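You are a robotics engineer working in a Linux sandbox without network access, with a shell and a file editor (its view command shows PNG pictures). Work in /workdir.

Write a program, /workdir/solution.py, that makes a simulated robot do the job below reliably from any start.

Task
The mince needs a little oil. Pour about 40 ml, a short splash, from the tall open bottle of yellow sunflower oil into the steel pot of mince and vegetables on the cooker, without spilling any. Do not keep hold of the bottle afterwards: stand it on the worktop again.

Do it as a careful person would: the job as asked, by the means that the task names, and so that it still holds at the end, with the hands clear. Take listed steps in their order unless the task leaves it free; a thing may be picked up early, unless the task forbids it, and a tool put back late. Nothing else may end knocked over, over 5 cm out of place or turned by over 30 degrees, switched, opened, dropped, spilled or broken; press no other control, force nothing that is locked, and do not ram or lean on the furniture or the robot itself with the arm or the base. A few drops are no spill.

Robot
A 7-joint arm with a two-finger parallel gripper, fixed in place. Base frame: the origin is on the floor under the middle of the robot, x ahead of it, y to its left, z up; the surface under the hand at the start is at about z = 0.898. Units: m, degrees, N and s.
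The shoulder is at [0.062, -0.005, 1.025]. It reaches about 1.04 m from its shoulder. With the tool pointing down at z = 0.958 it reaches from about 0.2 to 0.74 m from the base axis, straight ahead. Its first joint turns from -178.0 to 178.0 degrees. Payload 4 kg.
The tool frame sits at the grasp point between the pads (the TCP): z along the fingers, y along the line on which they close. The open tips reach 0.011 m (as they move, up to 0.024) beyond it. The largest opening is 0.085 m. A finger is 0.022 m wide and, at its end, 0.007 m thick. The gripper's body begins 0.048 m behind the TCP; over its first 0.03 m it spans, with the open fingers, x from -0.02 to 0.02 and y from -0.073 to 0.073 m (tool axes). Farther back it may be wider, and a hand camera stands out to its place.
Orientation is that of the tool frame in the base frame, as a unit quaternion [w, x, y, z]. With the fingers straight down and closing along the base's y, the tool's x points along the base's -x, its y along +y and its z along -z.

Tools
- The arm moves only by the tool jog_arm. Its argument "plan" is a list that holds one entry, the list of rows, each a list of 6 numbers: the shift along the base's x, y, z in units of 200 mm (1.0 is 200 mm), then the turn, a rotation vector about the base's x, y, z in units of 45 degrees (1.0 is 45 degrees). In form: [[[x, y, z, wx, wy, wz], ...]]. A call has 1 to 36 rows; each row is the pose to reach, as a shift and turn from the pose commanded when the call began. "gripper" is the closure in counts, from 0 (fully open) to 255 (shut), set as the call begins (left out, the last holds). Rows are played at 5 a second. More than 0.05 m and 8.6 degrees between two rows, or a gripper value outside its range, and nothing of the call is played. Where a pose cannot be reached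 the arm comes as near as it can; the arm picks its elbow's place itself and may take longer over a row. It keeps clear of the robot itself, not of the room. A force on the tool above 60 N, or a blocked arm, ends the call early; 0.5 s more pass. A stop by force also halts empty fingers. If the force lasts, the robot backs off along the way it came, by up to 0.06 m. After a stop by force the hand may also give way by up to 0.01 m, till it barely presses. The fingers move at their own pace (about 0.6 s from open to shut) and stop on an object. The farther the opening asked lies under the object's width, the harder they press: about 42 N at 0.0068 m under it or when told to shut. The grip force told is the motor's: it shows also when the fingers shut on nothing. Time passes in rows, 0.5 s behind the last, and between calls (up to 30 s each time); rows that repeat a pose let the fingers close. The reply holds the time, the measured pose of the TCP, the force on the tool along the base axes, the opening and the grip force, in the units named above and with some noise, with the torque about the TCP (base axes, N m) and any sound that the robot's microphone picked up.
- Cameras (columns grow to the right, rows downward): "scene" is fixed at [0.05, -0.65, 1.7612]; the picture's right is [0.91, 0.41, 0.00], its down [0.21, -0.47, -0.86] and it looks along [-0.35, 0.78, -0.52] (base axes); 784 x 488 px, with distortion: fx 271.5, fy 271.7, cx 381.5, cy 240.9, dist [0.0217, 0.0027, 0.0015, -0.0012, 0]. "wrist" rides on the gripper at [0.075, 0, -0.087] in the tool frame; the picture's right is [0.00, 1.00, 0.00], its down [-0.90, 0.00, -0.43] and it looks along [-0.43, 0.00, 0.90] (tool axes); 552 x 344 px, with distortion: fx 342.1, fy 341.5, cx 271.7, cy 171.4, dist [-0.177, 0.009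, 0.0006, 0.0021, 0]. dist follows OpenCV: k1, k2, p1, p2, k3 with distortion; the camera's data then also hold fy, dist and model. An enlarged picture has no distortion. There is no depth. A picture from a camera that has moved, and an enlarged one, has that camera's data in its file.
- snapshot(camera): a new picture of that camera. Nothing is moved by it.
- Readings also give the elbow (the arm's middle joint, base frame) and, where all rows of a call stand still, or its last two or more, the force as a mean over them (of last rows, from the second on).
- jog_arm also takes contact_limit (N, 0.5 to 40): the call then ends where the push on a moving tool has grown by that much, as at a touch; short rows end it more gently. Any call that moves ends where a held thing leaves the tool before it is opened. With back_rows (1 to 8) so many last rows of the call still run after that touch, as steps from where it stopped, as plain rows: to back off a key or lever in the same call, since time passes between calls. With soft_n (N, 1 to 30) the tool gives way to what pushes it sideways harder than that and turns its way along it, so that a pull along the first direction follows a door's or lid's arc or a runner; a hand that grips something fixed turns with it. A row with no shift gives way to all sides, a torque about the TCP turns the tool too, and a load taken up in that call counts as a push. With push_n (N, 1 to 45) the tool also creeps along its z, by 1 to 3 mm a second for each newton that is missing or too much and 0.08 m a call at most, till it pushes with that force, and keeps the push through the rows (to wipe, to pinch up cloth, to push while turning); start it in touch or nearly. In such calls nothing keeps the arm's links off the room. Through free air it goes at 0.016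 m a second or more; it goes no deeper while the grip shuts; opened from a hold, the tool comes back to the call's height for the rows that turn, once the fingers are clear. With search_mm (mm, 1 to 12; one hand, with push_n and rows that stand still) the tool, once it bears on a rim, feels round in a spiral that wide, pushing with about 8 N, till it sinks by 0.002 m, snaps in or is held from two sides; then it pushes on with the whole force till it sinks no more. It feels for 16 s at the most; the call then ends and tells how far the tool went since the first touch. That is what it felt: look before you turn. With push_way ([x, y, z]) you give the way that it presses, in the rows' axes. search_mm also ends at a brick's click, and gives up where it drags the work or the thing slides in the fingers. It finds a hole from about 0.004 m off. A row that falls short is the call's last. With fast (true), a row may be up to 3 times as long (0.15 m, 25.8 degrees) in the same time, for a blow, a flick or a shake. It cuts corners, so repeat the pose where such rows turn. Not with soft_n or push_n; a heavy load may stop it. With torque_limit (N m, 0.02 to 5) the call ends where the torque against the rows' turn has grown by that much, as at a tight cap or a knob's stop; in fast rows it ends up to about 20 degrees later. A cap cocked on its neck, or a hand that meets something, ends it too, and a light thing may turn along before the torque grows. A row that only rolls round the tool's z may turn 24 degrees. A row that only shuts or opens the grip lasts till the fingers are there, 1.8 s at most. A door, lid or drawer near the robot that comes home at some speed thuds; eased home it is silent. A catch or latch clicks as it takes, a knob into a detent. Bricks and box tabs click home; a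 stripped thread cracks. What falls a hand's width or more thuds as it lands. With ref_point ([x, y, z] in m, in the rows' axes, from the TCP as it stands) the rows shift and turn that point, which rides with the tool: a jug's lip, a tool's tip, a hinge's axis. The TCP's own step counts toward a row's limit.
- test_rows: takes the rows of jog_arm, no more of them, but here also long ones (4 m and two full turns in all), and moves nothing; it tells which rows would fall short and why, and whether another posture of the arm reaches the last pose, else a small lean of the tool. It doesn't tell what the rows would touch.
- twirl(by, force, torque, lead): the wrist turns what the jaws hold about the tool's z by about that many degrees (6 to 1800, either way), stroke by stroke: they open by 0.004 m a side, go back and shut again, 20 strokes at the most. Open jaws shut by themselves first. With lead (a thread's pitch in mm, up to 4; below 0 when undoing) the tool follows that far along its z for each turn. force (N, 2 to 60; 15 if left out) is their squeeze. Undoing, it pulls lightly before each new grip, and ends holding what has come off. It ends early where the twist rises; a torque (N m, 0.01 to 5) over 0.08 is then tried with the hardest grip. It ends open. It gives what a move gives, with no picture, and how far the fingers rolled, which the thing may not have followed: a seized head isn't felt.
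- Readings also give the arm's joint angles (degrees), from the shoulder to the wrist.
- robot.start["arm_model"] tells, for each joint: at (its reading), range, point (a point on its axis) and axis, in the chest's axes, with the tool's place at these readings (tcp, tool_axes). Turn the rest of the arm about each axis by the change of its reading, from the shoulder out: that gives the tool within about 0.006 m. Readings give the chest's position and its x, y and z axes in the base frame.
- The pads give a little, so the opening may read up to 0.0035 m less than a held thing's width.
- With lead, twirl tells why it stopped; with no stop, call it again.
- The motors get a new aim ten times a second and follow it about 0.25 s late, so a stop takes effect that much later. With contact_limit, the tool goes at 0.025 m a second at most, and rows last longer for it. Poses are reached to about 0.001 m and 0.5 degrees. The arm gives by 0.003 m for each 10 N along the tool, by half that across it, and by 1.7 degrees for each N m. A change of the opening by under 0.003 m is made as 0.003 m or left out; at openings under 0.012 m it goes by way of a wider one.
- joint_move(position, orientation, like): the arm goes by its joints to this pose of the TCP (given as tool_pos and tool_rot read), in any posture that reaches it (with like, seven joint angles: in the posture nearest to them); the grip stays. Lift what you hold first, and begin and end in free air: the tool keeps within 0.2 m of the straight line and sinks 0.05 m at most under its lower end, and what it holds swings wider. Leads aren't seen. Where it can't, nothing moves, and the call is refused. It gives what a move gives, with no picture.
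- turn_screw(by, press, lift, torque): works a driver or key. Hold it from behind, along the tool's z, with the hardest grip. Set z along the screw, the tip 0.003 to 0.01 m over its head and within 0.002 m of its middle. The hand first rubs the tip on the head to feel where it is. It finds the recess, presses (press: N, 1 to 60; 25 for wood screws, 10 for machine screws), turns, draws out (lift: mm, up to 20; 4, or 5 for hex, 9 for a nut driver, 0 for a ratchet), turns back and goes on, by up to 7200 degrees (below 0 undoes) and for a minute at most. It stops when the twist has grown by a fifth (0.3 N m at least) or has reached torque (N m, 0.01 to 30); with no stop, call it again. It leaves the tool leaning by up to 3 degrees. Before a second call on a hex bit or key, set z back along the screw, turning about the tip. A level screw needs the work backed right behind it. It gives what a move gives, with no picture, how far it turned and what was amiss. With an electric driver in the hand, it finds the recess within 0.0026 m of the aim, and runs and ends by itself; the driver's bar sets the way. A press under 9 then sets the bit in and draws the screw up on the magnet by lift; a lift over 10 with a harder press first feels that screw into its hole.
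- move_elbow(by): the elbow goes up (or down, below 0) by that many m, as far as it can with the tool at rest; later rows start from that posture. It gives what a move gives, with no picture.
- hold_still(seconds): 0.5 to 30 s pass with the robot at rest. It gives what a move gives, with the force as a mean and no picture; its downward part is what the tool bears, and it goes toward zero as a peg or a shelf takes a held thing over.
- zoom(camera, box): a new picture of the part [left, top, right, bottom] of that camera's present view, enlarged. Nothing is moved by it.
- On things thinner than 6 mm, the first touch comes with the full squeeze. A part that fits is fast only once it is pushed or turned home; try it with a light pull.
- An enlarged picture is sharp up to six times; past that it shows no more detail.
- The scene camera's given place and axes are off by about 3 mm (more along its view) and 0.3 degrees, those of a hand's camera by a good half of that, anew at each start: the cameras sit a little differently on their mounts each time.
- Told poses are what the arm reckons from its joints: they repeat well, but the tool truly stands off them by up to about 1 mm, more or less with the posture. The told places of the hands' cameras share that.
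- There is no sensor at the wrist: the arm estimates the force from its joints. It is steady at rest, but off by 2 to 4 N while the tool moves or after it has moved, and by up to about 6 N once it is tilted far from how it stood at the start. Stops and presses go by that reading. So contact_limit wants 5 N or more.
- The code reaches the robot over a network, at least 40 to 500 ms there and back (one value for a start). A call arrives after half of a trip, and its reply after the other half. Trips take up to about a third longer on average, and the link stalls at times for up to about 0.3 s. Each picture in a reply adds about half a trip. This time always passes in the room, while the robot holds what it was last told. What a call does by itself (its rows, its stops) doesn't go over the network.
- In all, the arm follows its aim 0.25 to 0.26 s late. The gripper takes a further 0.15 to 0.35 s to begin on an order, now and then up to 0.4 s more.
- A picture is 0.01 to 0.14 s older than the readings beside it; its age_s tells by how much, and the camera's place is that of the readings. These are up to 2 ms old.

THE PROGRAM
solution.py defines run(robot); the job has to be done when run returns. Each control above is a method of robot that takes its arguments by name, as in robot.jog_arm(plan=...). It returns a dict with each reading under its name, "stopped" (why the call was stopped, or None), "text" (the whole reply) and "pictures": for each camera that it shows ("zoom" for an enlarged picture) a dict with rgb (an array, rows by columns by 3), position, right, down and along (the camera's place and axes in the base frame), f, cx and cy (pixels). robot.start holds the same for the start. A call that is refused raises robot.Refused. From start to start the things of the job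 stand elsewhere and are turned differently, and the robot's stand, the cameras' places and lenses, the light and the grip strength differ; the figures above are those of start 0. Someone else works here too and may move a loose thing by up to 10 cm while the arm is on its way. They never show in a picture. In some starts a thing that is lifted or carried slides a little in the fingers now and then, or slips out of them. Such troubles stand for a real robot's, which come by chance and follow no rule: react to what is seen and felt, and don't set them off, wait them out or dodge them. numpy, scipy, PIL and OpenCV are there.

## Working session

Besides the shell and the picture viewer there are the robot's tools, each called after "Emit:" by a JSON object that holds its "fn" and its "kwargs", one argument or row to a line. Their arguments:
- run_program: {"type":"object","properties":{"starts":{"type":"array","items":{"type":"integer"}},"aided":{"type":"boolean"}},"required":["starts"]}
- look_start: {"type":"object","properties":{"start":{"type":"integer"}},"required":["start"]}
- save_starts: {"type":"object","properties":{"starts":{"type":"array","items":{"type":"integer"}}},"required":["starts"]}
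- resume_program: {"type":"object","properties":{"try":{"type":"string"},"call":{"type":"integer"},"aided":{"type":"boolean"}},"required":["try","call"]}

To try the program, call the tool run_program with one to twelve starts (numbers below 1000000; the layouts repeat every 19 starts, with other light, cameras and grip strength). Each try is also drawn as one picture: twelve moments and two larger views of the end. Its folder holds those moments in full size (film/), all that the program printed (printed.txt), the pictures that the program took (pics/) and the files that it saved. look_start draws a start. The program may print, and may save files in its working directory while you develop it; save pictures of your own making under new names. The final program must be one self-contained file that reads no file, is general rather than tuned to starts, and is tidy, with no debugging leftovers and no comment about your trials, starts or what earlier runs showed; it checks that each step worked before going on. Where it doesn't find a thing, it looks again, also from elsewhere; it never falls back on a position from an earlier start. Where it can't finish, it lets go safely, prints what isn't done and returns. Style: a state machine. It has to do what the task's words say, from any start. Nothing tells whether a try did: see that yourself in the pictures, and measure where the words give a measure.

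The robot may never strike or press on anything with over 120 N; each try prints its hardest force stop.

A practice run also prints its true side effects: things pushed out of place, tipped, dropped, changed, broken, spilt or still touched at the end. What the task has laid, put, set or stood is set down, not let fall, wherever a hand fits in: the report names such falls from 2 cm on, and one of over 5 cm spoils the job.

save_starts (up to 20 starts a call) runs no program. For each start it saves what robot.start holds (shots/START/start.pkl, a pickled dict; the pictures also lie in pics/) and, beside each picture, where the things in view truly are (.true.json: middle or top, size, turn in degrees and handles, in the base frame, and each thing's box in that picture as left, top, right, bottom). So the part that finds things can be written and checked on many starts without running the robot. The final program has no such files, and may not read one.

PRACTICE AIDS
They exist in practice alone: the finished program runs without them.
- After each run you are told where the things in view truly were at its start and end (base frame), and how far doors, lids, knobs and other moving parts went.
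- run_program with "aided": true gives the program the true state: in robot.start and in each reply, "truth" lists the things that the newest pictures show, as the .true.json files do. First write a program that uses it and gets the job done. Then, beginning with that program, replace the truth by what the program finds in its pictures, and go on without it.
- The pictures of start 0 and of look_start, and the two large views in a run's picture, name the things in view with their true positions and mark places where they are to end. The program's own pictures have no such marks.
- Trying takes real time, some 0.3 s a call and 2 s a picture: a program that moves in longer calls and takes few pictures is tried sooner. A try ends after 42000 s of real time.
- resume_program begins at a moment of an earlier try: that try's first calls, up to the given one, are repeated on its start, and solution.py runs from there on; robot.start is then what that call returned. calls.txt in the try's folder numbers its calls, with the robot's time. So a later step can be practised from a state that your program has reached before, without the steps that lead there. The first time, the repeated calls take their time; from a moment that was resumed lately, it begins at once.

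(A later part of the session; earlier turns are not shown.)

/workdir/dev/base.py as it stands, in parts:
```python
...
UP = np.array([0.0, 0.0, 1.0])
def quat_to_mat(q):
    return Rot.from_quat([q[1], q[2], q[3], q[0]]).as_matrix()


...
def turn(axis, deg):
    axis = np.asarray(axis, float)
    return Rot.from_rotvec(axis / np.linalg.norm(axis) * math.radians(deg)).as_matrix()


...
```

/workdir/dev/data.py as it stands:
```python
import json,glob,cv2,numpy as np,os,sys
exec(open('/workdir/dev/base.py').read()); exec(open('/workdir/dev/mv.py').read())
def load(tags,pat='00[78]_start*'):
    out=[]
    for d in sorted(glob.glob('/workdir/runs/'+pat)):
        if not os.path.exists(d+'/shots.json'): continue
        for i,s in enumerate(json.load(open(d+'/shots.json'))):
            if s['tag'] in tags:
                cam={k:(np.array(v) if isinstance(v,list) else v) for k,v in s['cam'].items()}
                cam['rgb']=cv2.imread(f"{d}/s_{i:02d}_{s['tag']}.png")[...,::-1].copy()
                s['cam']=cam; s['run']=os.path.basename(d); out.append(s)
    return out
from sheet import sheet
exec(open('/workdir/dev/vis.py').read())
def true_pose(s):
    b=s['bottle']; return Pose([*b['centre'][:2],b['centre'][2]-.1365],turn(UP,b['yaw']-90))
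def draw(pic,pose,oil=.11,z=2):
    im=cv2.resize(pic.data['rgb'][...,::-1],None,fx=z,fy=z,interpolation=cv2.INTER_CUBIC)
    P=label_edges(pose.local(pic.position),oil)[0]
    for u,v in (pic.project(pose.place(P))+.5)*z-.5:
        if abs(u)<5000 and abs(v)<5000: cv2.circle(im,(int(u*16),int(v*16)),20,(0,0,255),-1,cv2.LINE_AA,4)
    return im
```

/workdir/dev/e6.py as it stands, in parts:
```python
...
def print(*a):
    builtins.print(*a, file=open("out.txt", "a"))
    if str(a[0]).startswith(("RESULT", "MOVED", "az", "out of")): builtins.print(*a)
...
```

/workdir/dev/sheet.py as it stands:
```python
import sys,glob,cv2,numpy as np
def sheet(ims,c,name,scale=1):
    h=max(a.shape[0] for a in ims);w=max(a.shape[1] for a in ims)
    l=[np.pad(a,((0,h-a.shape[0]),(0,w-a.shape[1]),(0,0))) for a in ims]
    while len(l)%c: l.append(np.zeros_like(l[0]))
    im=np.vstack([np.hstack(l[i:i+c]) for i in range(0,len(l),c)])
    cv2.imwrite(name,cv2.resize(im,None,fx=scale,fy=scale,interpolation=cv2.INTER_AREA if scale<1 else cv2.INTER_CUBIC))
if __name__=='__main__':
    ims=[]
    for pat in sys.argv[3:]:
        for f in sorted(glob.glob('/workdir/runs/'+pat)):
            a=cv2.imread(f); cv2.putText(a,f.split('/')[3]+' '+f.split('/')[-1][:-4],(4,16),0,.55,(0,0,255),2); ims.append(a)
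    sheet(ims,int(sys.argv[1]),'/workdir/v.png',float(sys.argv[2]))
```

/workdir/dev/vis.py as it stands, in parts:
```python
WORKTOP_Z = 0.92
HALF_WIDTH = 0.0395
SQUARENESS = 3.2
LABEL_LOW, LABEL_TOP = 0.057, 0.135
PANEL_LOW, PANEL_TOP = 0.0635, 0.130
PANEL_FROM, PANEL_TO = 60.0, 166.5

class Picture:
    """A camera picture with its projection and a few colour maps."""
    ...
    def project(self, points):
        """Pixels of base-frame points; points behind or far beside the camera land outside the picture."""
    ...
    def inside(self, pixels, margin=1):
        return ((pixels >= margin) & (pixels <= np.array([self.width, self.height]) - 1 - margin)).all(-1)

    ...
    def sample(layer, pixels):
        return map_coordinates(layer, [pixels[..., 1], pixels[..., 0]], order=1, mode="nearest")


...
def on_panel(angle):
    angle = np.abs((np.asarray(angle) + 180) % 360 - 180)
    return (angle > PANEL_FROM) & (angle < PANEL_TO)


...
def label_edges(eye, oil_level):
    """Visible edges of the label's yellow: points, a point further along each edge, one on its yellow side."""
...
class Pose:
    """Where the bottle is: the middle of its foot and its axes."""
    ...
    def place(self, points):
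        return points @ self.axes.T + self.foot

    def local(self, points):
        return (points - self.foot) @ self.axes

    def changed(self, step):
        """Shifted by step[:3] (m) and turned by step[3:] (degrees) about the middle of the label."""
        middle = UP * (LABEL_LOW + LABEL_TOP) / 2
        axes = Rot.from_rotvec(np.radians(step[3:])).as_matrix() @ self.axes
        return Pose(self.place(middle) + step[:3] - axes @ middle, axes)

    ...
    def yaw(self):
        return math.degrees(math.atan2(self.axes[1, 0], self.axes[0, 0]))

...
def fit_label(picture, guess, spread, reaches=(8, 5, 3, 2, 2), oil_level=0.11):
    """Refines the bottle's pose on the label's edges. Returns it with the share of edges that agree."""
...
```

```bash
cd /workdir/dev; python3 - <<'EOF'
s=open('vis.py').read()
s=s.replace('HALF_WIDTH = 0.0395','HALF_WIDTH = 0.0405').replace('0.057, 0.135','0.058, 0.1363').replace('0.0635, 0.130','0.0636, 0.1317').replace('60.0, 166.5','60.5, 167.0')
s+='''

def label_scores(picture, feet):
    """For each standing place, how well the label's colours match at the best yaw, and that yaw."""
    red, green, _ = cv2.split(picture.rgb)
    yellow = np.clip((picture.saturation - 0.15) / 0.35, 0, 1) * np.clip((green / (red + 1) - 0.66) / 0.1, 0, 1)
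    yellow *= np.clip(picture.chroma / 25, 0, 1) * (green < 1.05 * red)
    white = np.clip(1.5 - np.abs(picture.saturation) / 0.12, 0, 1)
    white *= np.clip(picture.bright / np.percentile(picture.bright, 90) / 0.25 - 1, 0, 1)
    toward = np.degrees(np.arctan2(*(picture.position - feet)[:, 1::-1].T))
    around = np.arange(-60.0, 61.0, 7.5)
    heights = np.linspace(PANEL_LOW + 0.006, PANEL_TOP - 0.006, 5)

    def columns(layer, angles, radius):
        angles = np.radians(toward[:, None] + angles)[..., None]
        offsets = np.stack(np.broadcast_arrays(radius * np.cos(angles), radius * np.sin(angles), heights), -1)
        pixels = picture.project(feet[:, None, None] + offsets)
        return (picture.sample(layer, pixels) * picture.inside(pixels)).mean(2)

    is_yellow, is_white = columns(yellow, around, 0.043), columns(white, around, 0.043)
    beside = columns(yellow, np.array([-85.0, 85.0]), 0.056).mean(1)
    fronts = np.arange(0.0, 360.0, 7.5)
    panel = on_panel(around[:, None] - fronts).astype(float)
    plain = 1 - panel
    scores = is_yellow @ plain / (plain.sum(0) + 1) + (is_white - 1 - is_yellow) @ panel / len(around)
    scores -= 0.5 * is_white @ plain / len(around)
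    return scores.max(1) - beside, toward + fronts[scores.argmax(1)]


def grid(centre, reach, step):
    offsets = np.arange(-reach, reach + step / 2, step)
    x, y = np.meshgrid(centre[0] + offsets, centre[1] + offsets)
    return np.column_stack([x.ravel(), y.ravel(), np.full(x.size, WORKTOP_Z)])


def find_bottle(picture, centre, reach):
    """The bottle standing on the worktop within reach of centre, or None."""
    feet = grid(centre, reach, 0.008)
    feet = feet[picture.inside(picture.project(feet + UP * 0.1))]
    if len(feet) == 0:
        return None
    scores, _ = label_scores(picture, feet)
    best, best_share = None, 0.55
    for _ in range(4):
        spot = feet[scores.argmax()]
        if scores.max() < 0.1:
            break
        scores[np.linalg.norm(feet - spot, axis=1) < 0.02] = -1
        close = grid(spot, 0.008, 0.002)
        close_scores, yaws = label_scores(picture, close)
        i = close_scores.argmax()
        scale = picture.data["f"] / np.linalg.norm(close[i] + UP * 0.1 - picture.position)
        reaches = [max(2, round(scale * metres)) for metres in (0.009, 0.006, 0.003, 0.002, 0)]
        pose, share = fit_label(picture, Pose(close[i], turn(UP, yaws[i])), STANDING, reaches)
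        if share > best_share:
            best, best_share = pose, share
    find_bottle.share = best_share
    return best
'''
s=s.replace('PANEL_FROM, PANEL_TO = 60.5, 167.0\n','PANEL_FROM, PANEL_TO = 60.5, 167.0\nSTANDING = np.array([0.02, 0.02, 0.001, 0.15, 0.15, 15])\n')
open('vis.py','w').write(s)
EOF
cat > u5.py <<'EOF'
from data import *
np.set_printoptions(suppress=True,linewidth=150)
for tag in sys.argv[1:]:
  for s in load([tag]):
    pic=Picture(s['cam']); t=true_pose(s); t0=time.time()
    p=find_bottle(pic,[.58,0],.4)
    if p is None: print(s['run'],tag,'NONE'); continue
    R=quat_to_mat(s['rot']); d=(p.foot-t.foot)*1000
    print(s['run'],s['tag'],'q %.2f'%find_bottle.share,'d',d.round(1),'dyaw %.1f lean %.2f'%((p.yaw-t.yaw+180)%360-180,p.lean),'%.2fs'%(time.time()-t0))
EOF
python3 u5.py survey surveyzoom above standoff near
```

```text
007_start0 survey q 0.77 d [-3.2  0.7  0.5] dyaw -0.1 lean 0.01 0.51s
007_start1 survey NONE
007_start14 survey NONE
008_start0 survey q 0.77 d [-3.2  0.7  0.5] dyaw -0.1 lean 0.01 0.43s
008_start1 survey NONE
008_start10 survey q 0.59 d [-2.4 -3.4  0.1] dyaw 0.4 lean 0.04 0.39s
008_start12 survey q 0.74 d [-1.3 -1.4 -0. ] dyaw -0.8 lean 0.05 0.43s
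008_start14 survey NONE
008_start2 survey q 0.85 d [ 3.7 -2.3  0.4] dyaw -1.5 lean 0.02 0.42s
008_start3 survey q 0.82 d [-2.7  1.4  0.1] dyaw -0.0 lean 0.01 0.55s
008_start4 survey q 0.61 d [-5.  -3.   0.2] dyaw 1.2 lean 0.04 0.38s
008_start5 survey q 0.82 d [-0.5 -3.   0.4] dyaw -0.4 lean 0.01 0.40s
008_start6 survey q 0.59 d [-1.8  3.4  0.8] dyaw -133.8 lean 0.01 0.45s
008_start8 survey q 0.69 d [-2.5  0.4 -0.2] dyaw 0.2 lean 0.01 0.40s
008_start9 survey q 0.84 d [-3.7  1.3  0.4] dyaw 0.1 lean 0.01 0.54s
007_start0 surveyzoom q 0.97 d [-2.2  1.3  0.3] dyaw -0.3 lean 0.10 0.27s
007_start1 surveyzoom NONE
007_start14 surveyzoom NONE
008_start0 surveyzoom q 0.97 d [-2.2  1.4  0.3] dyaw -0.3 lean 0.10 0.26s
008_start1 surveyzoom NONE
008_start10 surveyzoom q 0.88 d [-1.9 -2.3 -0.3] dyaw 0.3 lean 0.05 0.29s
008_start12 surveyzoom q 0.91 d [-1.2 -0.3  0.2] dyaw 0.1 lean 0.02 0.30s
008_start14 surveyzoom NONE
008_start2 surveyzoom q 0.99 d [ 4.4 -0.9  0.6] dyaw 0.4 lean 0.14 0.29s
008_start3 surveyzoom q 0.98 d [-0.3  0.9 -1.9] dyaw -0.6 lean 0.05 0.28s
008_start4 surveyzoom q 0.88 d [-5.3 -1.6 -0.4] dyaw 0.7 lean 0.12 0.31s
008_start5 surveyzoom q 0.93 d [ 0.6 -2.  -0.3] dyaw -0.1 lean 0.06 0.25s
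008_start6 surveyzoom NONE
008_start8 surveyzoom q 0.98 d [ 0.3  0.7 -1.5] dyaw 0.1 lean 0.03 0.23s
008_start9 surveyzoom q 0.99 d [-0.1  1.  -1.9] dyaw -0.3 lean 0.01 0.29s
007_start0 above q 0.75 d [0.6 0.5 0.6] dyaw -0.1 lean 0.02 0.38s
007_start1 above NONE
007_start14 above NONE
008_start0 above q 0.72 d [0.6 0.5 0.7] dyaw -0.2 lean 0.02 0.39s
008_start1 above NONE
008_start10 above q 0.74 d [-2.3  3.8  0.4] dyaw 0.2 lean 0.04 0.42s
008_start12 above q 0.91 d [0.7 1.8 0.6] dyaw -0.5 lean 0.01 0.35s
008_start14 above NONE
008_start2 above q 0.72 d [-1.4 -1.1 -0.7] dyaw 0.2 lean 0.04 0.41s
008_start3 above q 0.86 d [1.7 1.6 0.3] dyaw -0.5 lean 0.02 0.33s
008_start4 above q 0.73 d [-0.6  0.7  1.3] dyaw 0.5 lean 0.03 0.42s
008_start5 above NONE
008_start6 above NONE
008_start8 above NONE
008_start9 above q 0.84 d [1.7 1.4 0.2] dyaw 0.3 lean 0.03 0.33s
007_start0 standoff q 0.92 d [-0.2 -0.4  1. ] dyaw -0.3 lean 0.08 0.32s
007_start1 standoff q 0.98 d [ 0.4  2.8 -1.1] dyaw 0.5 lean 0.08 0.31s
007_start14 standoff q 0.97 d [-0.9 -1.9 -0.1] dyaw 0.1 lean 0.13 0.33s
008_start0 standoff q 0.91 d [-0.3 -0.3  0.8] dyaw -0.2 lean 0.10 0.37s
008_start1 standoff q 0.98 d [ 0.5  3.  -1.2] dyaw 0.5 lean 0.05 0.26s
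008_start10 standoff q 0.92 d [-1.7  2.7  0.5] dyaw 0.2 lean 0.06 0.32s
008_start12 standoff q 0.95 d [-0.   0.3  2. ] dyaw 0.1 lean 0.06 0.34s
008_start14 standoff q 0.97 d [-0.5 -1.6 -0.4] dyaw 0.1 lean 0.06 0.32s
008_start2 standoff q 0.90 d [-0.3  0.9 -2.6] dyaw 0.4 lean 0.13 0.32s
008_start3 standoff q 0.89 d [ 2.1  1.7 -0.3] dyaw -0.3 lean 0.01 0.35s
008_start4 standoff q 0.93 d [-0.9 -2.   1.7] dyaw 0.4 lean 0.12 0.34s
008_start5 standoff q 1.00 d [-1.2  0.4 -1.7] dyaw 0.2 lean 0.22 0.43s
008_start6 standoff q 0.98 d [ 0.2 -1.9  2.5] dyaw -0.2 lean 0.05 0.31s
008_start8 standoff q 0.98 d [ 1.9  2.9 -1.5] dyaw 0.0 lean 0.08 0.40s
008_start9 standoff q 0.88 d [ 2.3  2.  -0.8] dyaw 0.2 lean 0.01 0.31s
007_start0 near q 0.84 d [-0.3 -0.8  0.6] dyaw -0.4 lean 0.07 0.38s
007_start1 near q 1.00 d [ 0.4  2.8 -1. ] dyaw 0.6 lean 0.10 0.42s
007_start14 near q 0.99 d [-0.7 -2.1 -0.4] dyaw 0.1 lean 0.13 0.38s
008_start0 near q 0.83 d [-0.5 -0.6  0.9] dyaw -0.4 lean 0.10 0.33s
008_start1 near q 1.00 d [ 0.2  3.  -1.1] dyaw 0.6 lean 0.10 0.33s
008_start10 near q 0.85 d [-1.3  2.5  0.3] dyaw 0.3 lean 0.12 0.29s
008_start12 near q 0.92 d [0.3 0.2 1.8] dyaw 0.2 lean 0.09 0.36s
008_start14 near q 0.99 d [-0.5 -1.8 -0.3] dyaw 0.1 lean 0.13 0.39s
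008_start2 near q 0.84 d [-0.1  0.6 -2.7] dyaw 0.3 lean 0.18 0.28s
008_start3 near q 0.88 d [ 2.2  1.7 -0.1] dyaw -0.3 lean 0.03 0.36s
008_start4 near q 0.85 d [-1.  -2.   1.4] dyaw 0.5 lean 0.19 0.33s
008_start5 near NONE
008_start6 near q 0.95 d [-0.4 -2.5  2.9] dyaw -0.2 lean 0.10 0.37s
008_start8 near NONE
008_start9 near q 0.89 d [ 2.   1.8 -0.9] dyaw -0.1 lean 0.05 0.29s
```

```bash
cd /workdir/dev; cat > u6.py <<'EOF'
from data import *
ims=[]
for s in load(['survey','surveyzoom'],'008*'):
  if s['run'] in('008_start1','008_start14','008_start6','008_start4'):
    pic=Picture(s['cam']); 
    ims+=[pic.rgb[...,::-1].clip(0,255).astype(np.uint8),cv2.cvtColor((pic.chroma*3).clip(0,255).astype(np.uint8),cv2.COLOR_GRAY2BGR)]
sheet(ims,4,'/workdir/v.png',.85)
EOF
python3 u6.py
```

```text
(no output)
```

View /workdir/v.png

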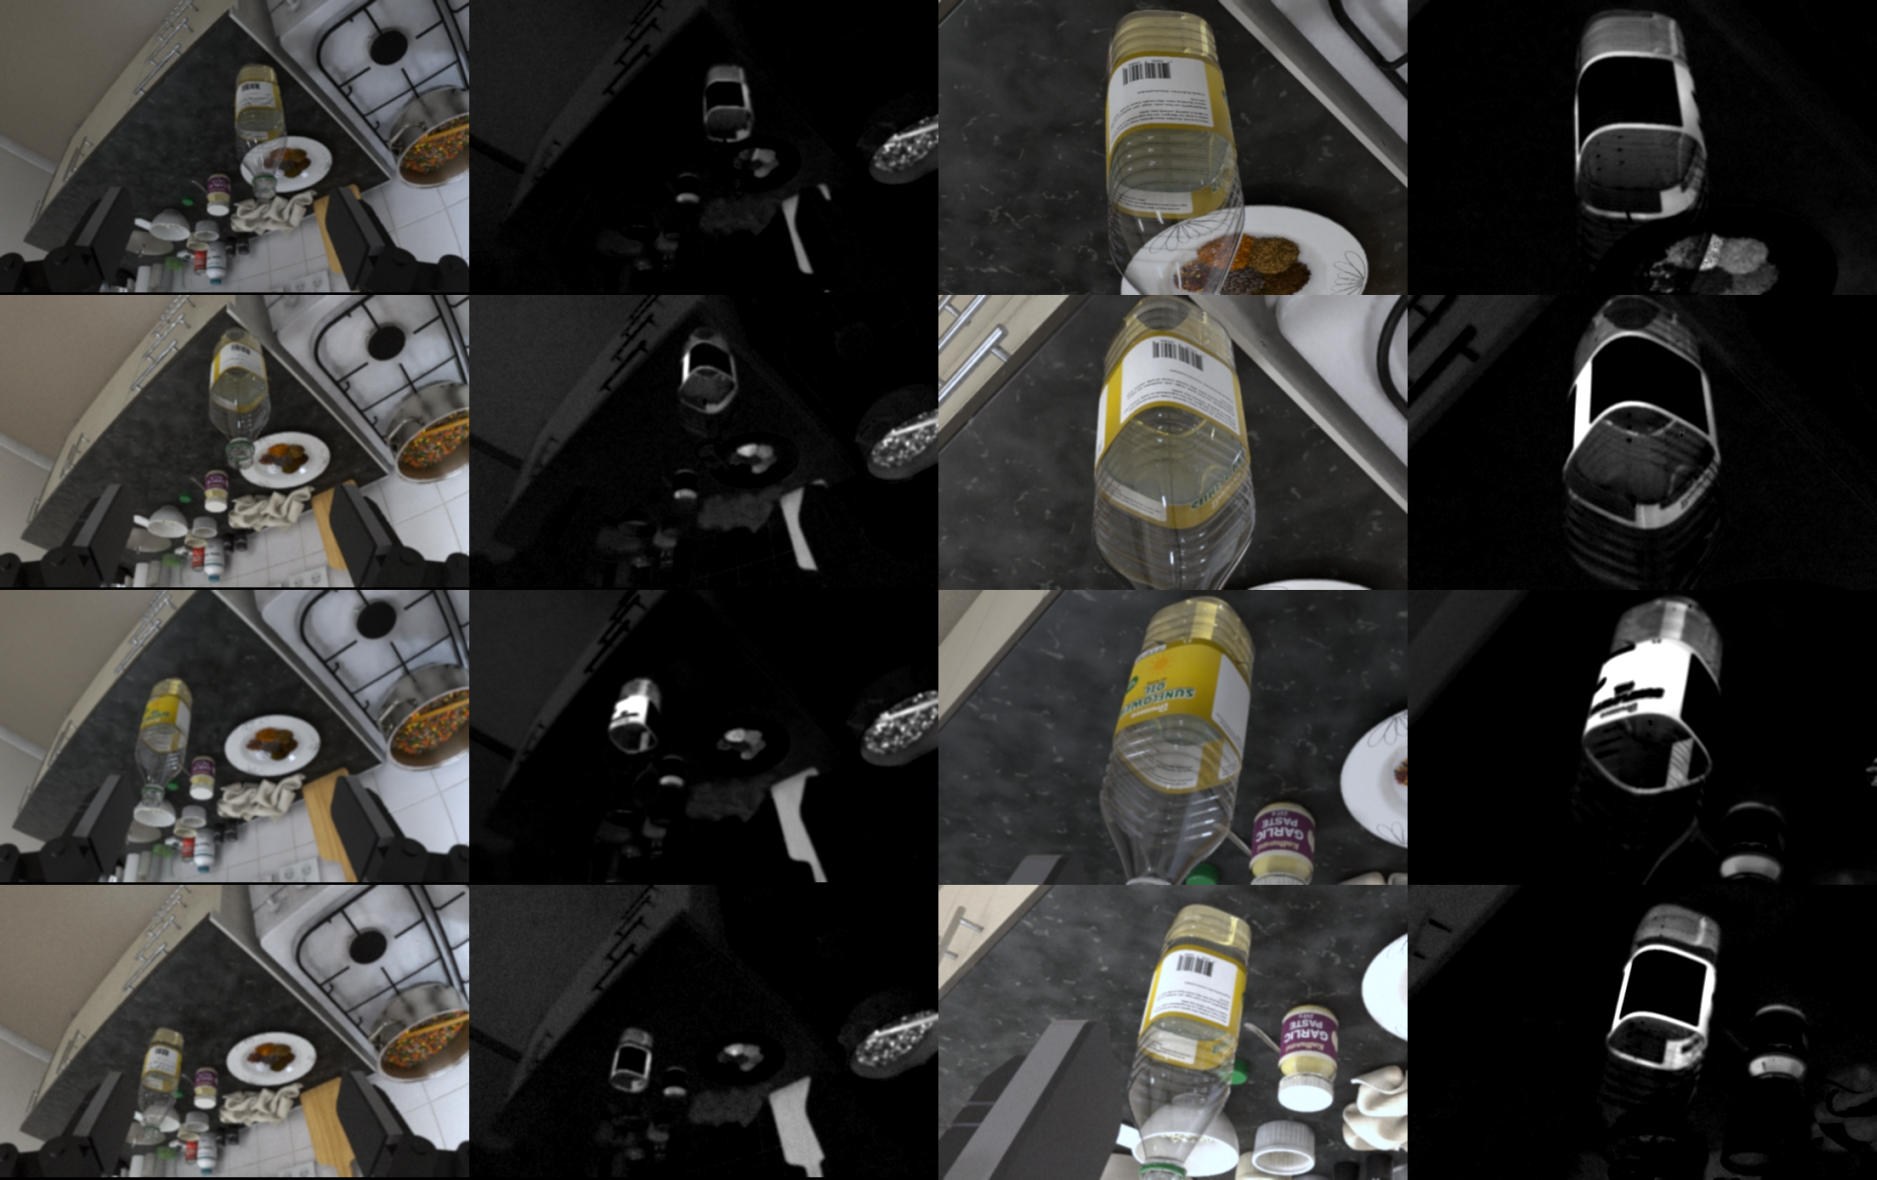

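```bash
cd /workdir/dev; python3 - <<'EOF'
s=open('vis.py').read()
s=s[:s.index('def label_scores')]
s+='''def grid(centre, reach, step, height=WORKTOP_Z):
    offsets = np.arange(-reach, reach + step / 2, step)
    x, y = np.meshgrid(centre[0] + offsets, centre[1] + offsets)
    return np.column_stack([x.ravel(), y.ravel(), np.full(x.size, height)])


def ring_scores(picture, feet):
    """How much the label's two yellow bands show for a bottle standing at each of these places."""
    yellow = np.clip(picture.chroma / 30, 0, 1)
    toward = np.degrees(np.arctan2(*(picture.position - feet)[:, 1::-1].T))

    def mean_on(layer, angles, radius, height):
        angles = np.radians(toward[:, None] + angles)
        offsets = np.stack(np.broadcast_arrays(radius * np.cos(angles), radius * np.sin(angles), height), -1)
        pixels = picture.project(feet[:, None] + offsets)
        return picture.sample(layer, pixels).mean(1)

    wide = cv2.dilate(yellow, np.ones((5, 5), np.uint8))
    near = np.arange(-60.0, 61.0, 20.0)
    bands = (mean_on(wide, near, 0.043, LABEL_TOP - 0.003) + mean_on(wide, near + 180, 0.043, LABEL_TOP - 0.003)
             + mean_on(wide, near, 0.043, LABEL_LOW + 0.003)) / 3
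    return bands - 0.7 * mean_on(yellow, np.array([-120.0, -90.0, 90.0, 120.0]), 0.06, LABEL_TOP)


def edge_scores(picture, pose, shifts):
    """How well the label's edges match the picture for each shift of this pose."""
    points, _, yellow = label_edges(pose.local(picture.position), 0.115)
    across = yellow - points
    across *= 0.002 / np.linalg.norm(across, axis=1, keepdims=True)
    inner, outer = (picture.project(pose.place(points + side * across)[::2] + shifts[:, None]) for side in (1, -1))
    rise = np.clip((picture.sample(picture.chroma, inner) - picture.sample(picture.chroma, outer)) / 25, -0.5, 1)
    visible = picture.inside(inner) & picture.inside(outer)
    return (rise * visible).sum(1) / (visible.sum(1) + 10)


def find_bottle(picture, centre, reach):
    """The pose of the bottle standing on the worktop within reach of centre, or None."""
    feet = grid(centre, reach, 0.005)
    feet = feet[picture.inside(picture.project(feet + UP * LABEL_TOP))]
    if len(feet) == 0:
        return None
    scores = ring_scores(picture, feet)
    shifts = grid((0, 0), 0.012, 0.003, 0.0)
    best_score, best = 0.0, None
    for _ in range(5):
        spot = feet[scores.argmax()]
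        if scores.max() < 0.25 or best_score > 0.6:
            break
        scores[np.abs(feet - spot).max(1) < 0.018] = 0
        for yaw in np.arange(0, 360, 7.5):
            match = edge_scores(picture, Pose(spot, turn(UP, yaw)), shifts)
            if match.max() > best_score:
                best_score, best = match.max(), Pose(spot + shifts[match.argmax()], turn(UP, yaw))
    if best is None:
        return None
    scale = picture.data["f"] / np.linalg.norm(best.foot + UP * LABEL_TOP - picture.position)
    reaches = [max(2, round(scale * metres)) for metres in (0.005, 0.003, 0.002, 0)]
    pose, share = fit_label(picture, best, STANDING, reaches)
    find_bottle.share = (round(best_score,2), round(share,2))
    return pose if share > 0.5 else None
'''
open('vis.py','w').write(s)
EOF
sed -i "s/'q %.2f'%find_bottle.share/find_bottle.share/; s/'NONE')/'NONE',find_bottle.share)/" u5.py; python3 u5.py survey surveyzoom above standoff near | sed 's/np.float64//g' | grep -v ^007
```

```text
008_start0 survey ((0.41), 0.77) d [-3.2  0.7  0.5] dyaw -0.1 lean 0.01 0.57s
008_start1 survey ((0.29), 0.76) d [ 0.2 -0.4  0.2] dyaw 0.4 lean 0.03 0.60s
008_start10 survey ((0.35), 0.59) d [-2.4 -3.4  0.1] dyaw 0.4 lean 0.04 0.56s
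008_start12 survey ((0.4), 0.74) d [-1.2 -1.4 -0. ] dyaw -0.8 lean 0.05 0.58s
008_start14 survey ((0.34), 0.75) d [ 0.2 -1.8  0.4] dyaw 0.8 lean 0.03 0.57s
008_start2 survey NONE ((0.07), 0.14)
008_start3 survey ((0.46), 0.82) d [-2.7  1.4  0.1] dyaw -0.0 lean 0.01 0.58s
008_start4 survey NONE ((0.1), 0.32)
008_start5 survey ((0.44), 0.81) d [-0.5 -3.   0.4] dyaw -0.4 lean 0.01 0.59s
008_start6 survey ((0.36), 0.86) d [-2.1  1.1  0.4] dyaw -0.1 lean 0.01 0.61s
008_start8 survey ((0.39), 0.69) d [-2.5  0.4 -0.2] dyaw 0.2 lean 0.01 0.59s
008_start9 survey ((0.53), 0.83) d [-3.6  1.2  0.4] dyaw 0.1 lean 0.01 0.59s
008_start0 surveyzoom ((0.77), 0.97) d [-2.2  1.4  0.3] dyaw -0.3 lean 0.10 0.14s
008_start1 surveyzoom ((0.73), 0.91) d [ 2.   0.9 -1. ] dyaw 0.7 lean 0.03 0.14s
008_start10 surveyzoom ((0.71), 0.88) d [-1.9 -2.3 -0.3] dyaw 0.3 lean 0.05 0.15s
008_start12 surveyzoom ((0.68), 0.9) d [-1.2 -0.3  0.1] dyaw 0.1 lean 0.03 0.14s
008_start14 surveyzoom ((0.84), 0.99) d [-0.3 -1.4  1.6] dyaw 0.1 lean 0.10 0.13s
008_start2 surveyzoom ((0.86), 0.99) d [ 4.4 -0.9  0.6] dyaw 0.4 lean 0.14 0.13s
008_start3 surveyzoom ((0.71), 0.98) d [-0.3  0.9 -1.9] dyaw -0.6 lean 0.05 0.14s
008_start4 surveyzoom ((0.69), 0.88) d [-5.3 -1.6 -0.4] dyaw 0.7 lean 0.12 0.15s
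008_start5 surveyzoom ((0.74), 0.93) d [ 0.6 -2.  -0.3] dyaw -0.1 lean 0.07 0.13s
008_start6 surveyzoom ((0.88), 0.95) d [-3.8  2.6  2.3] dyaw -0.4 lean 0.09 0.15s
008_start8 surveyzoom ((0.75), 0.98) d [ 0.3  0.7 -1.5] dyaw 0.1 lean 0.03 0.14s
008_start9 surveyzoom ((0.81), 0.99) d [-0.1  1.  -1.9] dyaw -0.3 lean 0.01 0.14s
008_start0 above ((0.32), 0.72) d [0.6 0.5 0.7] dyaw -0.2 lean 0.02 0.59s
008_start1 above ((0.47), 0.79) d [ 0.2  1.9 -0.2] dyaw 0.9 lean 0.04 0.53s
008_start10 above ((0.35), 0.74) d [-2.3  3.7  0.5] dyaw 0.3 lean 0.04 0.57s
008_start12 above ((0.48), 0.91) d [0.7 1.8 0.6] dyaw -0.5 lean 0.01 0.56s
008_start14 above ((0.45), 0.77) d [-0.4 -1.7  0.3] dyaw -0.3 lean 0.01 0.56s
008_start2 above ((0.34), 0.73) d [-1.4 -1.1 -0.7] dyaw 0.2 lean 0.04 0.59s
008_start3 above ((0.45), 0.86) d [1.7 1.6 0.3] dyaw -0.4 lean 0.02 0.58s
008_start4 above ((0.37), 0.72) d [-0.6  0.7  1.3] dyaw 0.5 lean 0.03 0.59s
008_start5 above ((0.46), 0.78) d [-2.6 -0.1  0.2] dyaw 0.4 lean 0.08 0.55s
008_start6 above ((0.45), 0.81) d [1.4 0.  0.8] dyaw -0.1 lean 0.02 0.55s
008_start8 above ((0.34), 0.79) d [1.1 1.5 0. ] dyaw -0.3 lean 0.07 0.56s
008_start9 above ((0.53), 0.84) d [1.3 1.7 0.3] dyaw -0.3 lean 0.02 0.57s
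008_start0 standoff ((0.76), 0.91) d [-0.3 -0.3  0.8] dyaw -0.2 lean 0.10 0.16s
008_start1 standoff ((0.84), 0.98) d [ 0.5  3.  -1.2] dyaw 0.5 lean 0.05 0.14s
008_start10 standoff ((0.75), 0.92) d [-1.7  2.7  0.5] dyaw 0.2 lean 0.06 0.18s
008_start12 standoff ((0.83), 0.95) d [-0.   0.3  2. ] dyaw 0.1 lean 0.06 0.35s
008_start14 standoff ((0.83), 0.97) d [-0.5 -1.6 -0.4] dyaw 0.1 lean 0.06 0.16s
008_start2 standoff ((0.59), 0.9) d [-0.3  0.9 -2.6] dyaw 0.4 lean 0.13 0.56s
008_start3 standoff ((0.69), 0.89) d [ 2.1  1.7 -0.3] dyaw -0.3 lean 0.01 0.17s
008_start4 standoff ((0.77), 0.93) d [-0.9 -2.   1.7] dyaw 0.4 lean 0.12 0.17s
008_start5 standoff ((0.78), 1.0) d [-1.2  0.4 -1.7] dyaw 0.2 lean 0.22 0.17s
008_start6 standoff NONE ((0.18), 0.15)
008_start8 standoff ((0.75), 0.98) d [ 1.9  2.9 -1.5] dyaw 0.0 lean 0.08 0.17s
008_start9 standoff NONE ((0.19), 0.2)
008_start0 near ((0.76), 0.83) d [-0.6 -0.6  0.9] dyaw -0.4 lean 0.10 0.16s
008_start1 near ((0.79), 1.0) d [ 0.2  3.  -1.1] dyaw 0.6 lean 0.10 0.14s
008_start10 near ((0.68), 0.85) d [-1.3  2.5  0.3] dyaw 0.3 lean 0.12 0.44s
008_start12 near NONE ((0.23), 0.36)
008_start14 near NONE ((0.15), 0.35)
008_start2 near NONE ((0.12), 0.14)
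008_start3 near ((0.69), 0.88) d [ 2.2  1.7 -0.1] dyaw -0.3 lean 0.03 0.26s
008_start4 near ((0.74), 0.85) d [-1.  -2.   1.4] dyaw 0.5 lean 0.19 0.43s
008_start5 near NONE ((0.25), 0.33)
008_start6 near ((0.69), 0.95) d [-0.4 -2.5  2.9] dyaw -0.2 lean 0.10 0.52s
008_start8 near NONE ((0.18), 0.15)
008_start9 near ((0.69), 0.89) d [ 2.   1.8 -0.9] dyaw -0.1 lean 0.05 0.34s
```

```bash
cd /workdir/dev; python3 - <<'EOF'
s=open('vis.py').read()
a=s.index('def ring_scores'); b=s.index('def edge_scores')
s=s[:a]+'''def ring_scores(picture, feet):
    """How clearly the label's top and bottom rims show for a bottle standing at each of these places."""
    toward = np.degrees(np.arctan2(*(picture.position - feet)[:, 1::-1].T))
    near = np.arange(-60.0, 61.0, 15.0)

    def rim(angles, height, up):
        angles = np.radians(toward[:, None] + angles)
        ring = feet[:, None] + np.stack(np.broadcast_arrays(0.043 * np.cos(angles), 0.043 * np.sin(angles), height), -1)
        pixels = picture.project(ring)
        across = picture.project(ring + UP * up) - pixels
        on = np.max([picture.sample(picture.chroma, pixels + k * across) for k in (0, 1, 2)], 0)
        off = np.min([picture.sample(picture.chroma, pixels - k * across) for k in (1, 3)], 0)
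        return (np.clip((on - off) / 30, 0, 1) * picture.inside(pixels)).mean(1)

    return (rim(near, LABEL_TOP, -0.002) + rim(near + 180, LABEL_TOP, -0.002) + rim(near, LABEL_LOW, 0.002)) / 3


'''+s[b:]
s=s.replace("for _ in range(5):\n        spot","for _ in range(8):\n        spot").replace("scores.max() < 0.25","scores.max() < 0.2")
open('vis.py','w').write(s)
EOF
cat > u5.py <<'EOF'
from data import *
np.set_printoptions(suppress=True,linewidth=150)
for tag in sys.argv[1:]:
  out=[]
  for s in load([tag]):
    pic=Picture(s['cam']); t=true_pose(s); t0=time.time()
    p=find_bottle(pic,[.58,0],.4)
    feet=grid([.58,0],.4,.005); sc=ring_scores(pic,feet); near=np.linalg.norm(feet-t.foot,axis=1)
    if p is None: print(s['run'],tag,'NONE',find_bottle.share,sc[near<.012].max(),sc[near>.03].max()); continue
    d=(p.foot-t.foot)*1000
    out.append([*find_bottle.share,np.hypot(*d[:2]),abs((p.yaw-t.yaw+180)%360-180),sc[near<.012].max(),sc[near>.03].max(),time.time()-t0])
  print(tag); print(np.array(out).T.round(2))
EOF
python3 u5.py survey surveyzoom above standoff near end
```

```text
survey
[[0.4  0.29 0.34 0.4  0.29 0.34 0.4  0.34 0.41 0.46 0.35 0.47 0.36 0.39 0.51]
 [0.77 0.77 0.75 0.77 0.76 0.59 0.74 0.75 0.85 0.82 0.6  0.81 0.86 0.69 0.83]
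 [3.27 0.34 1.77 3.27 0.39 4.18 1.88 1.84 4.36 3.01 5.85 3.04 2.41 2.54 3.8 ]
 [0.09 0.51 1.17 0.09 0.41 0.45 0.85 0.75 1.5  0.02 1.25 0.43 0.14 0.2  0.09]
 [0.43 0.36 0.36 0.43 0.37 0.56 0.72 0.37 0.39 0.54 0.56 0.55 0.52 0.52 0.8 ]
 [0.33 0.29 0.31 0.33 0.29 0.33 0.39 0.32 0.31 0.3  0.3  0.28 0.3  0.37 0.38]
 [1.23 1.17 1.15 1.19 1.19 1.15 1.11 1.14 1.13 1.12 1.09 1.14 1.19 1.17 1.17]]
surveyzoom
[[0.78 0.74 0.85 0.77 0.73 0.71 0.68 0.84 0.86 0.71 0.69 0.74 0.87 0.75 0.81]
 [0.97 0.91 0.98 0.97 0.91 0.88 0.9  0.99 0.99 0.98 0.88 0.93 0.95 0.98 0.99]
 [2.54 2.21 1.48 2.57 2.18 2.96 1.21 1.47 4.52 0.96 5.58 2.13 4.63 0.73 1.04]
 [0.3  0.67 0.09 0.3  0.66 0.3  0.07 0.13 0.39 0.56 0.72 0.1  0.37 0.15 0.31]
 [0.8  0.74 0.67 0.8  0.74 0.8  0.9  0.65 0.71 0.75 0.76 0.78 0.96 0.92 0.97]
 [0.51 0.38 0.34 0.51 0.39 0.43 0.57 0.34 0.45 0.44 0.43 0.33 0.41 0.46 0.48]
 [0.38 0.39 0.41 0.38 0.37 0.41 0.39 0.39 0.41 0.39 0.4  0.4  0.4  0.39 0.41]]
above
[[0.33 0.51 0.5  0.32 0.47 0.4  0.54 0.49 0.34 0.45 0.37 0.46 0.47 0.34 0.56]
 [0.75 0.79 0.82 0.72 0.79 0.74 0.91 0.77 0.73 0.86 0.72 0.78 0.81 0.79 0.84]
 [0.81 1.97 1.75 0.74 1.91 4.38 1.95 1.79 1.78 2.32 0.92 2.63 1.35 1.88 2.07]
 [0.13 0.73 0.32 0.21 0.87 0.33 0.5  0.26 0.25 0.44 0.48 0.36 0.11 0.32 0.36]
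 [0.39 0.43 0.37 0.38 0.42 0.35 0.41 0.38 0.39 0.35 0.34 0.46 0.41 0.42 0.42]
 [0.27 0.25 0.29 0.27 0.23 0.28 0.28 0.31 0.36 0.29 0.25 0.32 0.29 0.28 0.31]
 [1.1  0.67 1.08 1.14 0.84 1.24 1.11 1.12 1.13 1.11 1.07 1.17 1.1  1.13 1.09]]
standoff
[[0.82 0.84 0.85 0.73 0.84 0.75 0.81 0.83 0.59 0.69 0.72 0.76 0.73 0.75 0.68]
 [0.92 0.98 0.97 0.91 0.98 0.92 0.95 0.97 0.9  0.89 0.93 1.   0.98 0.98 0.88]
 [0.46 2.87 2.1  0.46 3.05 3.22 0.3  1.67 0.91 2.69 2.21 1.28 1.9  3.49 3.02]
 [0.25 0.54 0.09 0.25 0.54 0.19 0.06 0.15 0.37 0.26 0.4  0.2  0.23 0.04 0.18]
 [0.91 0.9  0.85 0.86 0.81 0.91 0.92 0.8  0.77 0.84 0.99 0.93 0.86 0.86 0.86]
 [0.42 0.46 0.47 0.38 0.4  0.37 0.44 0.4  0.34 0.43 0.37 0.37 0.46 0.38 0.49]
 [0.45 0.41 0.43 0.47 0.44 0.48 0.45 0.47 1.15 0.47 0.46 0.5  0.45 0.51 0.47]]
near
[[0.72 0.82 0.87 0.67 0.74 0.68 0.78 0.83 0.43 0.69 0.74 0.68 0.69 0.65 0.69]
 [0.84 1.   0.99 0.83 1.   0.85 0.92 0.99 0.84 0.88 0.85 0.95 0.95 0.9  0.89]
 [0.83 2.81 2.19 0.8  3.   2.81 0.37 1.84 0.59 2.79 2.23 0.86 2.56 3.77 2.65]
 [0.36 0.59 0.07 0.37 0.56 0.3  0.19 0.09 0.32 0.28 0.5  0.28 0.19 0.07 0.08]
 [0.82 0.84 0.8  0.75 0.81 0.82 0.9  0.78 0.72 0.78 0.9  0.8  0.85 0.74 0.82]
 [0.66 0.54 0.62 0.49 0.57 0.51 0.44 0.47 0.5  0.48 0.44 0.54 0.57 0.57 0.6 ]
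 [0.47 0.44 0.46 0.49 0.43 0.47 0.42 0.44 1.07 0.45 0.45 0.45 0.43 0.44 0.41]]
007_start0 end NONE (np.float64(0.26), 0.46) 0.29450098 0.26647276
end
[[0.47 0.47 0.36 0.44 0.4  0.52 0.45 0.39 0.43 0.38 0.49 0.47 0.31 0.51]
 [0.83 0.75 0.69 0.76 0.79 0.92 0.84 0.7  0.84 0.76 0.78 0.79 0.78 0.83]
 [1.16 1.5  1.46 1.16 4.38 1.84 1.74 1.27 2.42 1.71 2.38 1.14 2.14 1.77]
 [0.49 1.18 0.05 0.14 0.17 0.09 0.1  0.15 0.42 0.48 0.51 0.   0.17 0.37]
 [0.39 0.4  0.42 0.32 0.41 0.4  0.38 0.34 0.37 0.36 0.41 0.44 0.43 0.43]
 [0.24 0.3  0.27 0.22 0.27 0.29 0.27 0.35 0.29 0.25 0.31 0.29 0.27 0.31]
 [1.03 1.13 1.14 0.9  1.11 1.08 1.12 1.17 1.07 0.95 1.13 1.11 1.25 1.14]]
```

```bash
cd /workdir/dev; cat >> vis.py <<'EOF'


def track_held(picture, expected, tool_axes, oil_level):
    """The pose of the bottle between the fingers, which may have slid from the expected one, or None."""
    down, ahead = np.meshgrid(np.arange(-0.009, 0.055, 0.002), np.arange(-0.012, 0.0121, 0.003))
    shifts = ahead.reshape(-1, 1) * tool_axes[:, 2] - down.reshape(-1, 1) * expected.axes[:, 2]
    starts = []
    for yaw in (-10, -5, 0, 5, 10):
        for pitch in (-4, 0, 4):
            pose = expected.changed(np.r_[0, 0, 0, yaw * expected.axes[:, 2] + pitch * tool_axes[:, 1]])
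            match = edge_scores(picture, pose, shifts)
            starts.append((match.max(), Pose(pose.foot + shifts[match.argmax()], pose.axes)))
    starts.sort(key=lambda start: -start[0])
    fits = [fit_label(picture, pose, HELD, (8, 5, 3, 2, 2), oil_level) for _, pose in starts[:3]]
    pose, share = max(fits, key=lambda fit: fit[1])
    track_held.share = starts[0][0], share
    return pose if share > 0.5 else None
EOF
sed -i 's/^STANDING = .*/&\nHELD = np.array([0.005, 0.005, 0.005, 3, 3, 5])/' vis.py
cat > u7.py <<'EOF'
from data import *
import pickle
np.set_printoptions(suppress=True,linewidth=150)
out=[]; ims=[]
for s in load(['near','gripped','lifted','atpot','after'],'008*'):
    pic=Picture(s['cam']); t=true_pose(s); R=quat_to_mat(s['rot']); T=np.array(s['pos']); t0=time.time()
    if s['tag']=='near':
        p=find_bottle(pic,t.foot,.02); continue
    if s['tag']!='gripped': p=Pose(R@rel.foot+T,R@rel.axes)
    q=track_held(pic,p,R,.105)
    if q is None: print(s['run'],s['tag'],'NONE',track_held.share); continue
    p=q; rel=Pose((p.foot-T)@R,R.T@p.axes)
    d=(p.place(UP*.1365)-s['bottle']['centre'])@R*1000
    print(s['run'],s['tag'],np.round(track_held.share,2),'err',d.round(1),'dyaw %.1f lean %.2f (%s)'%((p.yaw-t.yaw+180)%360-180,p.lean,s['bottle']['tilt']),'tcp in bottle',(p.local(T)[2]*1000).round(1),((p.place(UP*p.local(T)[2])-T)@R*1000).round(1)[1:],'axis',np.degrees(rel.axes[1:,2]).round(2),'%.2fs'%(time.time()-t0))
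    out.append((s,p.foot,p.axes))
pickle.dump(out,open('held.pkl','wb'))
EOF
python3 u7.py
```

```text
008_start0 gripped [0.5  0.74] err [-4.6  0.5  7.3] dyaw -1.8 lean 2.56 (0) tcp in bottle 105.6 [ 1.3 20.4] axis [ 0.15 -2.3 ] 0.25s
008_start0 lifted [0.72 0.74] err [-4.6  0.6  7.7] dyaw -1.7 lean 2.31 (0) tcp in bottle 105.9 [ 1.  20.4] axis [-0.02 -2.33] 0.21s
008_start0 atpot [0.67 0.71] err [-3.6  0.3  8. ] dyaw -1.0 lean 2.00 (1) tcp in bottle 105.7 [ 1.  20.5] axis [-0.01 -2.19] 0.25s
008_start0 after [0.67 0.7 ] err [-4.2  0.5  7.6] dyaw -1.1 lean 2.30 (0) tcp in bottle 105.7 [ 1.3 20.6] axis [-0.18 -2.29] 0.24s
008_start1 gripped [0.8  0.73] err [-3.8 -0.4  6.5] dyaw -0.4 lean 1.76 (0) tcp in bottle 104.7 [-0.2  7.8] axis [-0.22 -1.75] 0.26s
008_start1 lifted [0.77 0.73] err [-4.7 -0.3  6.8] dyaw -0.5 lean 2.02 (0) tcp in bottle 111.3 [-0.3  7.5] axis [-0.46 -2.03] 0.30s
008_start1 atpot [0.64 0.63] err [-5.5 -1.   6.6] dyaw 0.1 lean 1.81 (0) tcp in bottle 111.3 [-0.5  8. ] axis [-0.29 -1.79] 0.24s
008_start1 after [0.6  0.67] err [-5.6 -0.4  6.7] dyaw 1.0 lean 2.68 (1) tcp in bottle 114.7 [-0.2  7.4] axis [ 0.2  -2.38] 0.31s
008_start10 gripped [0.71 0.83] err [-4.1 -2.3  6.6] dyaw 1.2 lean 1.93 (0) tcp in bottle 104.9 [-2.2 10.7] axis [-0.08 -1.93] 0.29s
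008_start10 lifted [0.69 0.78] err [-3.7 -2.4  6.3] dyaw 0.7 lean 1.85 (0) tcp in bottle 105.2 [-2.4 10.9] axis [ 0.09 -1.85] 0.26s
008_start10 atpot [0.69 0.81] err [-3.7 -2.8  7. ] dyaw 0.6 lean 1.87 (0) tcp in bottle 105.3 [-2.2 10.8] axis [-0.12 -1.86] 0.22s
008_start10 after [0.58 0.76] err [-4.5 -2.2  5.5] dyaw 1.4 lean 6.00 (3) tcp in bottle 122.5 [-1.9  8. ] axis [ 0.   -6.06] 0.25s
008_start12 gripped [0.77 0.75] err [-1.   1.1  2.8] dyaw -0.2 lean 1.32 (0) tcp in bottle 100.7 [0.7 3.3] axis [ 0.1  -1.32] 0.36s
008_start12 lifted [0.7  0.68] err [-0.7  0.4  2.9] dyaw -0.6 lean 1.33 (0) tcp in bottle 101.0 [0.3 3.7] axis [ 0.1  -1.32] 0.31s
008_start12 atpot [0.75 0.73] err [-0.8  0.7  3.9] dyaw -0.7 lean 1.30 (0) tcp in bottle 101.0 [0.6 4. ] axis [ 0.09 -1.3 ] 0.25s
008_start12 after [0.75 0.75] err [-0.5  0.6  3.1] dyaw 0.0 lean 1.42 (0) tcp in bottle 101.0 [0.9 3.5] axis [ 0.04 -1.42] 0.25s
008_start14 gripped [0.78 0.7 ] err [-4.3  0.3  3.1] dyaw -0.1 lean 2.10 (0) tcp in bottle 104.5 [-0.5  3.5] axis [-0.31 -2.04] 0.30s
008_start14 lifted [0.67 0.54] err [-3.2 -0.9  3. ] dyaw -0.6 lean 1.94 (0) tcp in bottle 104.2 [-0.8  3.3] axis [-0.27 -1.92] 0.31s
008_start14 atpot [0.66 0.58] err [-1.5  1.3  1.3] dyaw -0.4 lean 1.39 (0) tcp in bottle 103.8 [0.3 1.8] axis [-0.73 -1.19] 0.34s
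008_start14 after [0.62 0.62] err [-2.2  0.4  3.6] dyaw -0.0 lean 2.07 (0) tcp in bottle 104.6 [-0.5  3.6] axis [-0.37 -1.98] 0.33s
008_start2 gripped [0.74 0.71] err [-7.3 -0.9  5.9] dyaw -0.7 lean 2.21 (0) tcp in bottle 107.7 [-0.7  7.4] axis [ 0.49 -2.21] 0.25s
008_start2 lifted [0.52 0.62] err [-8.  -0.1  6.1] dyaw 0.8 lean 7.55 (5) tcp in bottle 122.9 [0.2 5.5] axis [ 1.4  -7.45] 0.26s
008_start2 atpot [0.56 0.69] err [-7.9 -1.3  6.2] dyaw -0.6 lean 7.68 (4) tcp in bottle 122.9 [-0.6  5. ] axis [ 0.19 -7.98] 0.23s
008_start2 after [0.56 0.7 ] err [-7.6 -1.5  5.5] dyaw -1.0 lean 8.13 (5) tcp in bottle 122.9 [-0.3  5. ] axis [-0.05 -7.72] 0.27s
008_start3 gripped [0.78 0.73] err [-3.1  1.3  6.3] dyaw 0.2 lean 1.53 (0) tcp in bottle 104.5 [1.3 6.9] axis [ 0.24 -1.51] 0.26s
008_start3 lifted [0.72 0.69] err [-3.7  1.2  6.4] dyaw 0.3 lean 1.47 (0) tcp in bottle 104.4 [1.5 6.6] axis [ 0.01 -1.5 ] 0.23s
008_start3 atpot [0.65 0.68] err [-3.5  2.1  5.8] dyaw -0.2 lean 1.37 (0) tcp in bottle 104.1 [1.2 6.4] axis [-0.09 -1.36] 0.23s
008_start3 after [0.66 0.68] err [-3.5  2.   6. ] dyaw 0.3 lean 1.42 (0) tcp in bottle 104.2 [1.  6.5] axis [-0.18 -1.41] 0.23s
008_start4 gripped [0.72 0.81] err [-3.   1.2  2.7] dyaw 1.3 lean 2.49 (0) tcp in bottle 103.2 [0.7 4.2] axis [ 0.16 -2.49] 0.22s
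008_start4 lifted [0.67 0.71] err [-2.2  0.3  3.7] dyaw 1.3 lean 2.59 (0) tcp in bottle 103.2 [0.  4.4] axis [ 0.43 -2.56] 0.30s
008_start4 atpot [0.66 0.78] err [-2.7  0.9  2.8] dyaw 1.2 lean 2.52 (0) tcp in bottle 103.3 [0.6 4.4] axis [ 0.3  -2.51] 0.23s
008_start4 after [0.69 0.78] err [-2.6  0.7  3.4] dyaw 1.0 lean 2.64 (0) tcp in bottle 103.5 [0.6 4.6] axis [-0.01 -2.72] 0.27s
008_start5 gripped [0.79 0.73] err [-5.8 -0.4  3.5] dyaw 0.9 lean 1.89 (0) tcp in bottle 106.6 [-0.5  4. ] axis [ 0.27 -2.06] 0.20s
008_start5 lifted [0.73 0.64] err [-5.1 -0.7  3.2] dyaw 1.0 lean 2.17 (0) tcp in bottle 106.7 [-0.7  4.3] axis [ 0.1  -2.17] 0.25s
008_start5 atpot [0.78 0.68] err [-5.5  0.2  3.1] dyaw 0.6 lean 2.26 (0) tcp in bottle 106.7 [-0.1  4.4] axis [ 0.19 -2.25] 0.27s
008_start5 after [0.78 0.68] err [-5.2 -0.5  3.5] dyaw 0.8 lean 2.21 (0) tcp in bottle 106.3 [-0.4  4.4] axis [ 0.15 -2.24] 0.26s
008_start6 gripped [0.61 0.79] err [-0.9  1.9  0.3] dyaw 0.2 lean 1.96 (0) tcp in bottle 101.6 [2.5 2.6] axis [-0.06 -2.1 ] 0.30s
008_start6 lifted [0.76 0.75] err [-1.2  2.1  0.8] dyaw 0.1 lean 2.32 (0) tcp in bottle 106.1 [2.7 2.4] axis [-0.13 -2.32] 0.33s
008_start6 atpot [0.66 0.7 ] err [-0.3  1.7 -0.5] dyaw -0.8 lean 1.92 (0) tcp in bottle 105.5 [2.9 1.4] axis [-0.43 -1.97] 0.34s
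008_start6 after [0.63 0.66] err [-0.8  1.7  0.1] dyaw -0.3 lean 2.37 (1) tcp in bottle 105.6 [2.4 1.7] axis [-0.47 -2.26] 0.32s
008_start8 gripped [0.65 0.63] err [-6.1  0.5  8.7] dyaw -0.2 lean 2.06 (0) tcp in bottle 107.7 [ 0.7 11.9] axis [-0.1  -2.06] 0.30s
008_start8 lifted [0.61 0.56] err [-5.9  0.4  8.3] dyaw -0.2 lean 2.22 (0) tcp in bottle 108.2 [ 0.9 12.2] axis [-0.29 -2.2 ] 0.31s
008_start8 atpot [0.65 0.61] err [-6.2  0.9  7.7] dyaw -0.2 lean 5.26 (3) tcp in bottle 111.3 [ 1.  11.8] axis [-0.06 -5.29] 0.28s
008_start8 after [0.66 0.61] err [-6.5  0.7  8.1] dyaw -0.8 lean 6.42 (4) tcp in bottle 115.9 [ 0.8 11.5] axis [-0.07 -6.22] 0.22s
008_start9 gripped [0.74 0.69] err [-4.9  1.1  7.7] dyaw 0.2 lean 1.59 (0) tcp in bottle 105.1 [0.5 8.2] axis [-0.08 -1.51] 0.25s
008_start9 lifted [0.72 0.72] err [-5.4  0.5  7.8] dyaw -0.2 lean 2.46 (0) tcp in bottle 110.9 [0.6 7.5] axis [ 0.03 -2.46] 0.26s
008_start9 atpot [0.66 0.65] err [-4.8  0.4  7.6] dyaw 0.4 lean 2.24 (0) tcp in bottle 110.5 [0.6 7.3] axis [-0.09 -2.34] 0.33s
008_start9 after [0.65 0.64] err [-4.8  0.1  8.2] dyaw 0.2 lean 2.27 (0) tcp in bottle 110.3 [0.5 7.4] axis [-0.06 -2.27] 0.33s
```

```bash
cd /workdir/dev; cat > u8.py <<'EOF'
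from data import *
import pickle
H=pickle.load(open('held.pkl','rb')); ims=[]
for s,f,a in H:
    if s['tag']=='gripped' and s['run'] in('008_start12','008_start3','008_start4'):
        pic=Picture(s['cam']); ims+=[draw(pic,true_pose(s),.09)[150:,150:950],draw(pic,Pose(f,a),.09)[150:,150:950]]
sheet(ims,2,'/workdir/v.png',1)
EOF
python3 u8.py
```

```text
(no output)
```

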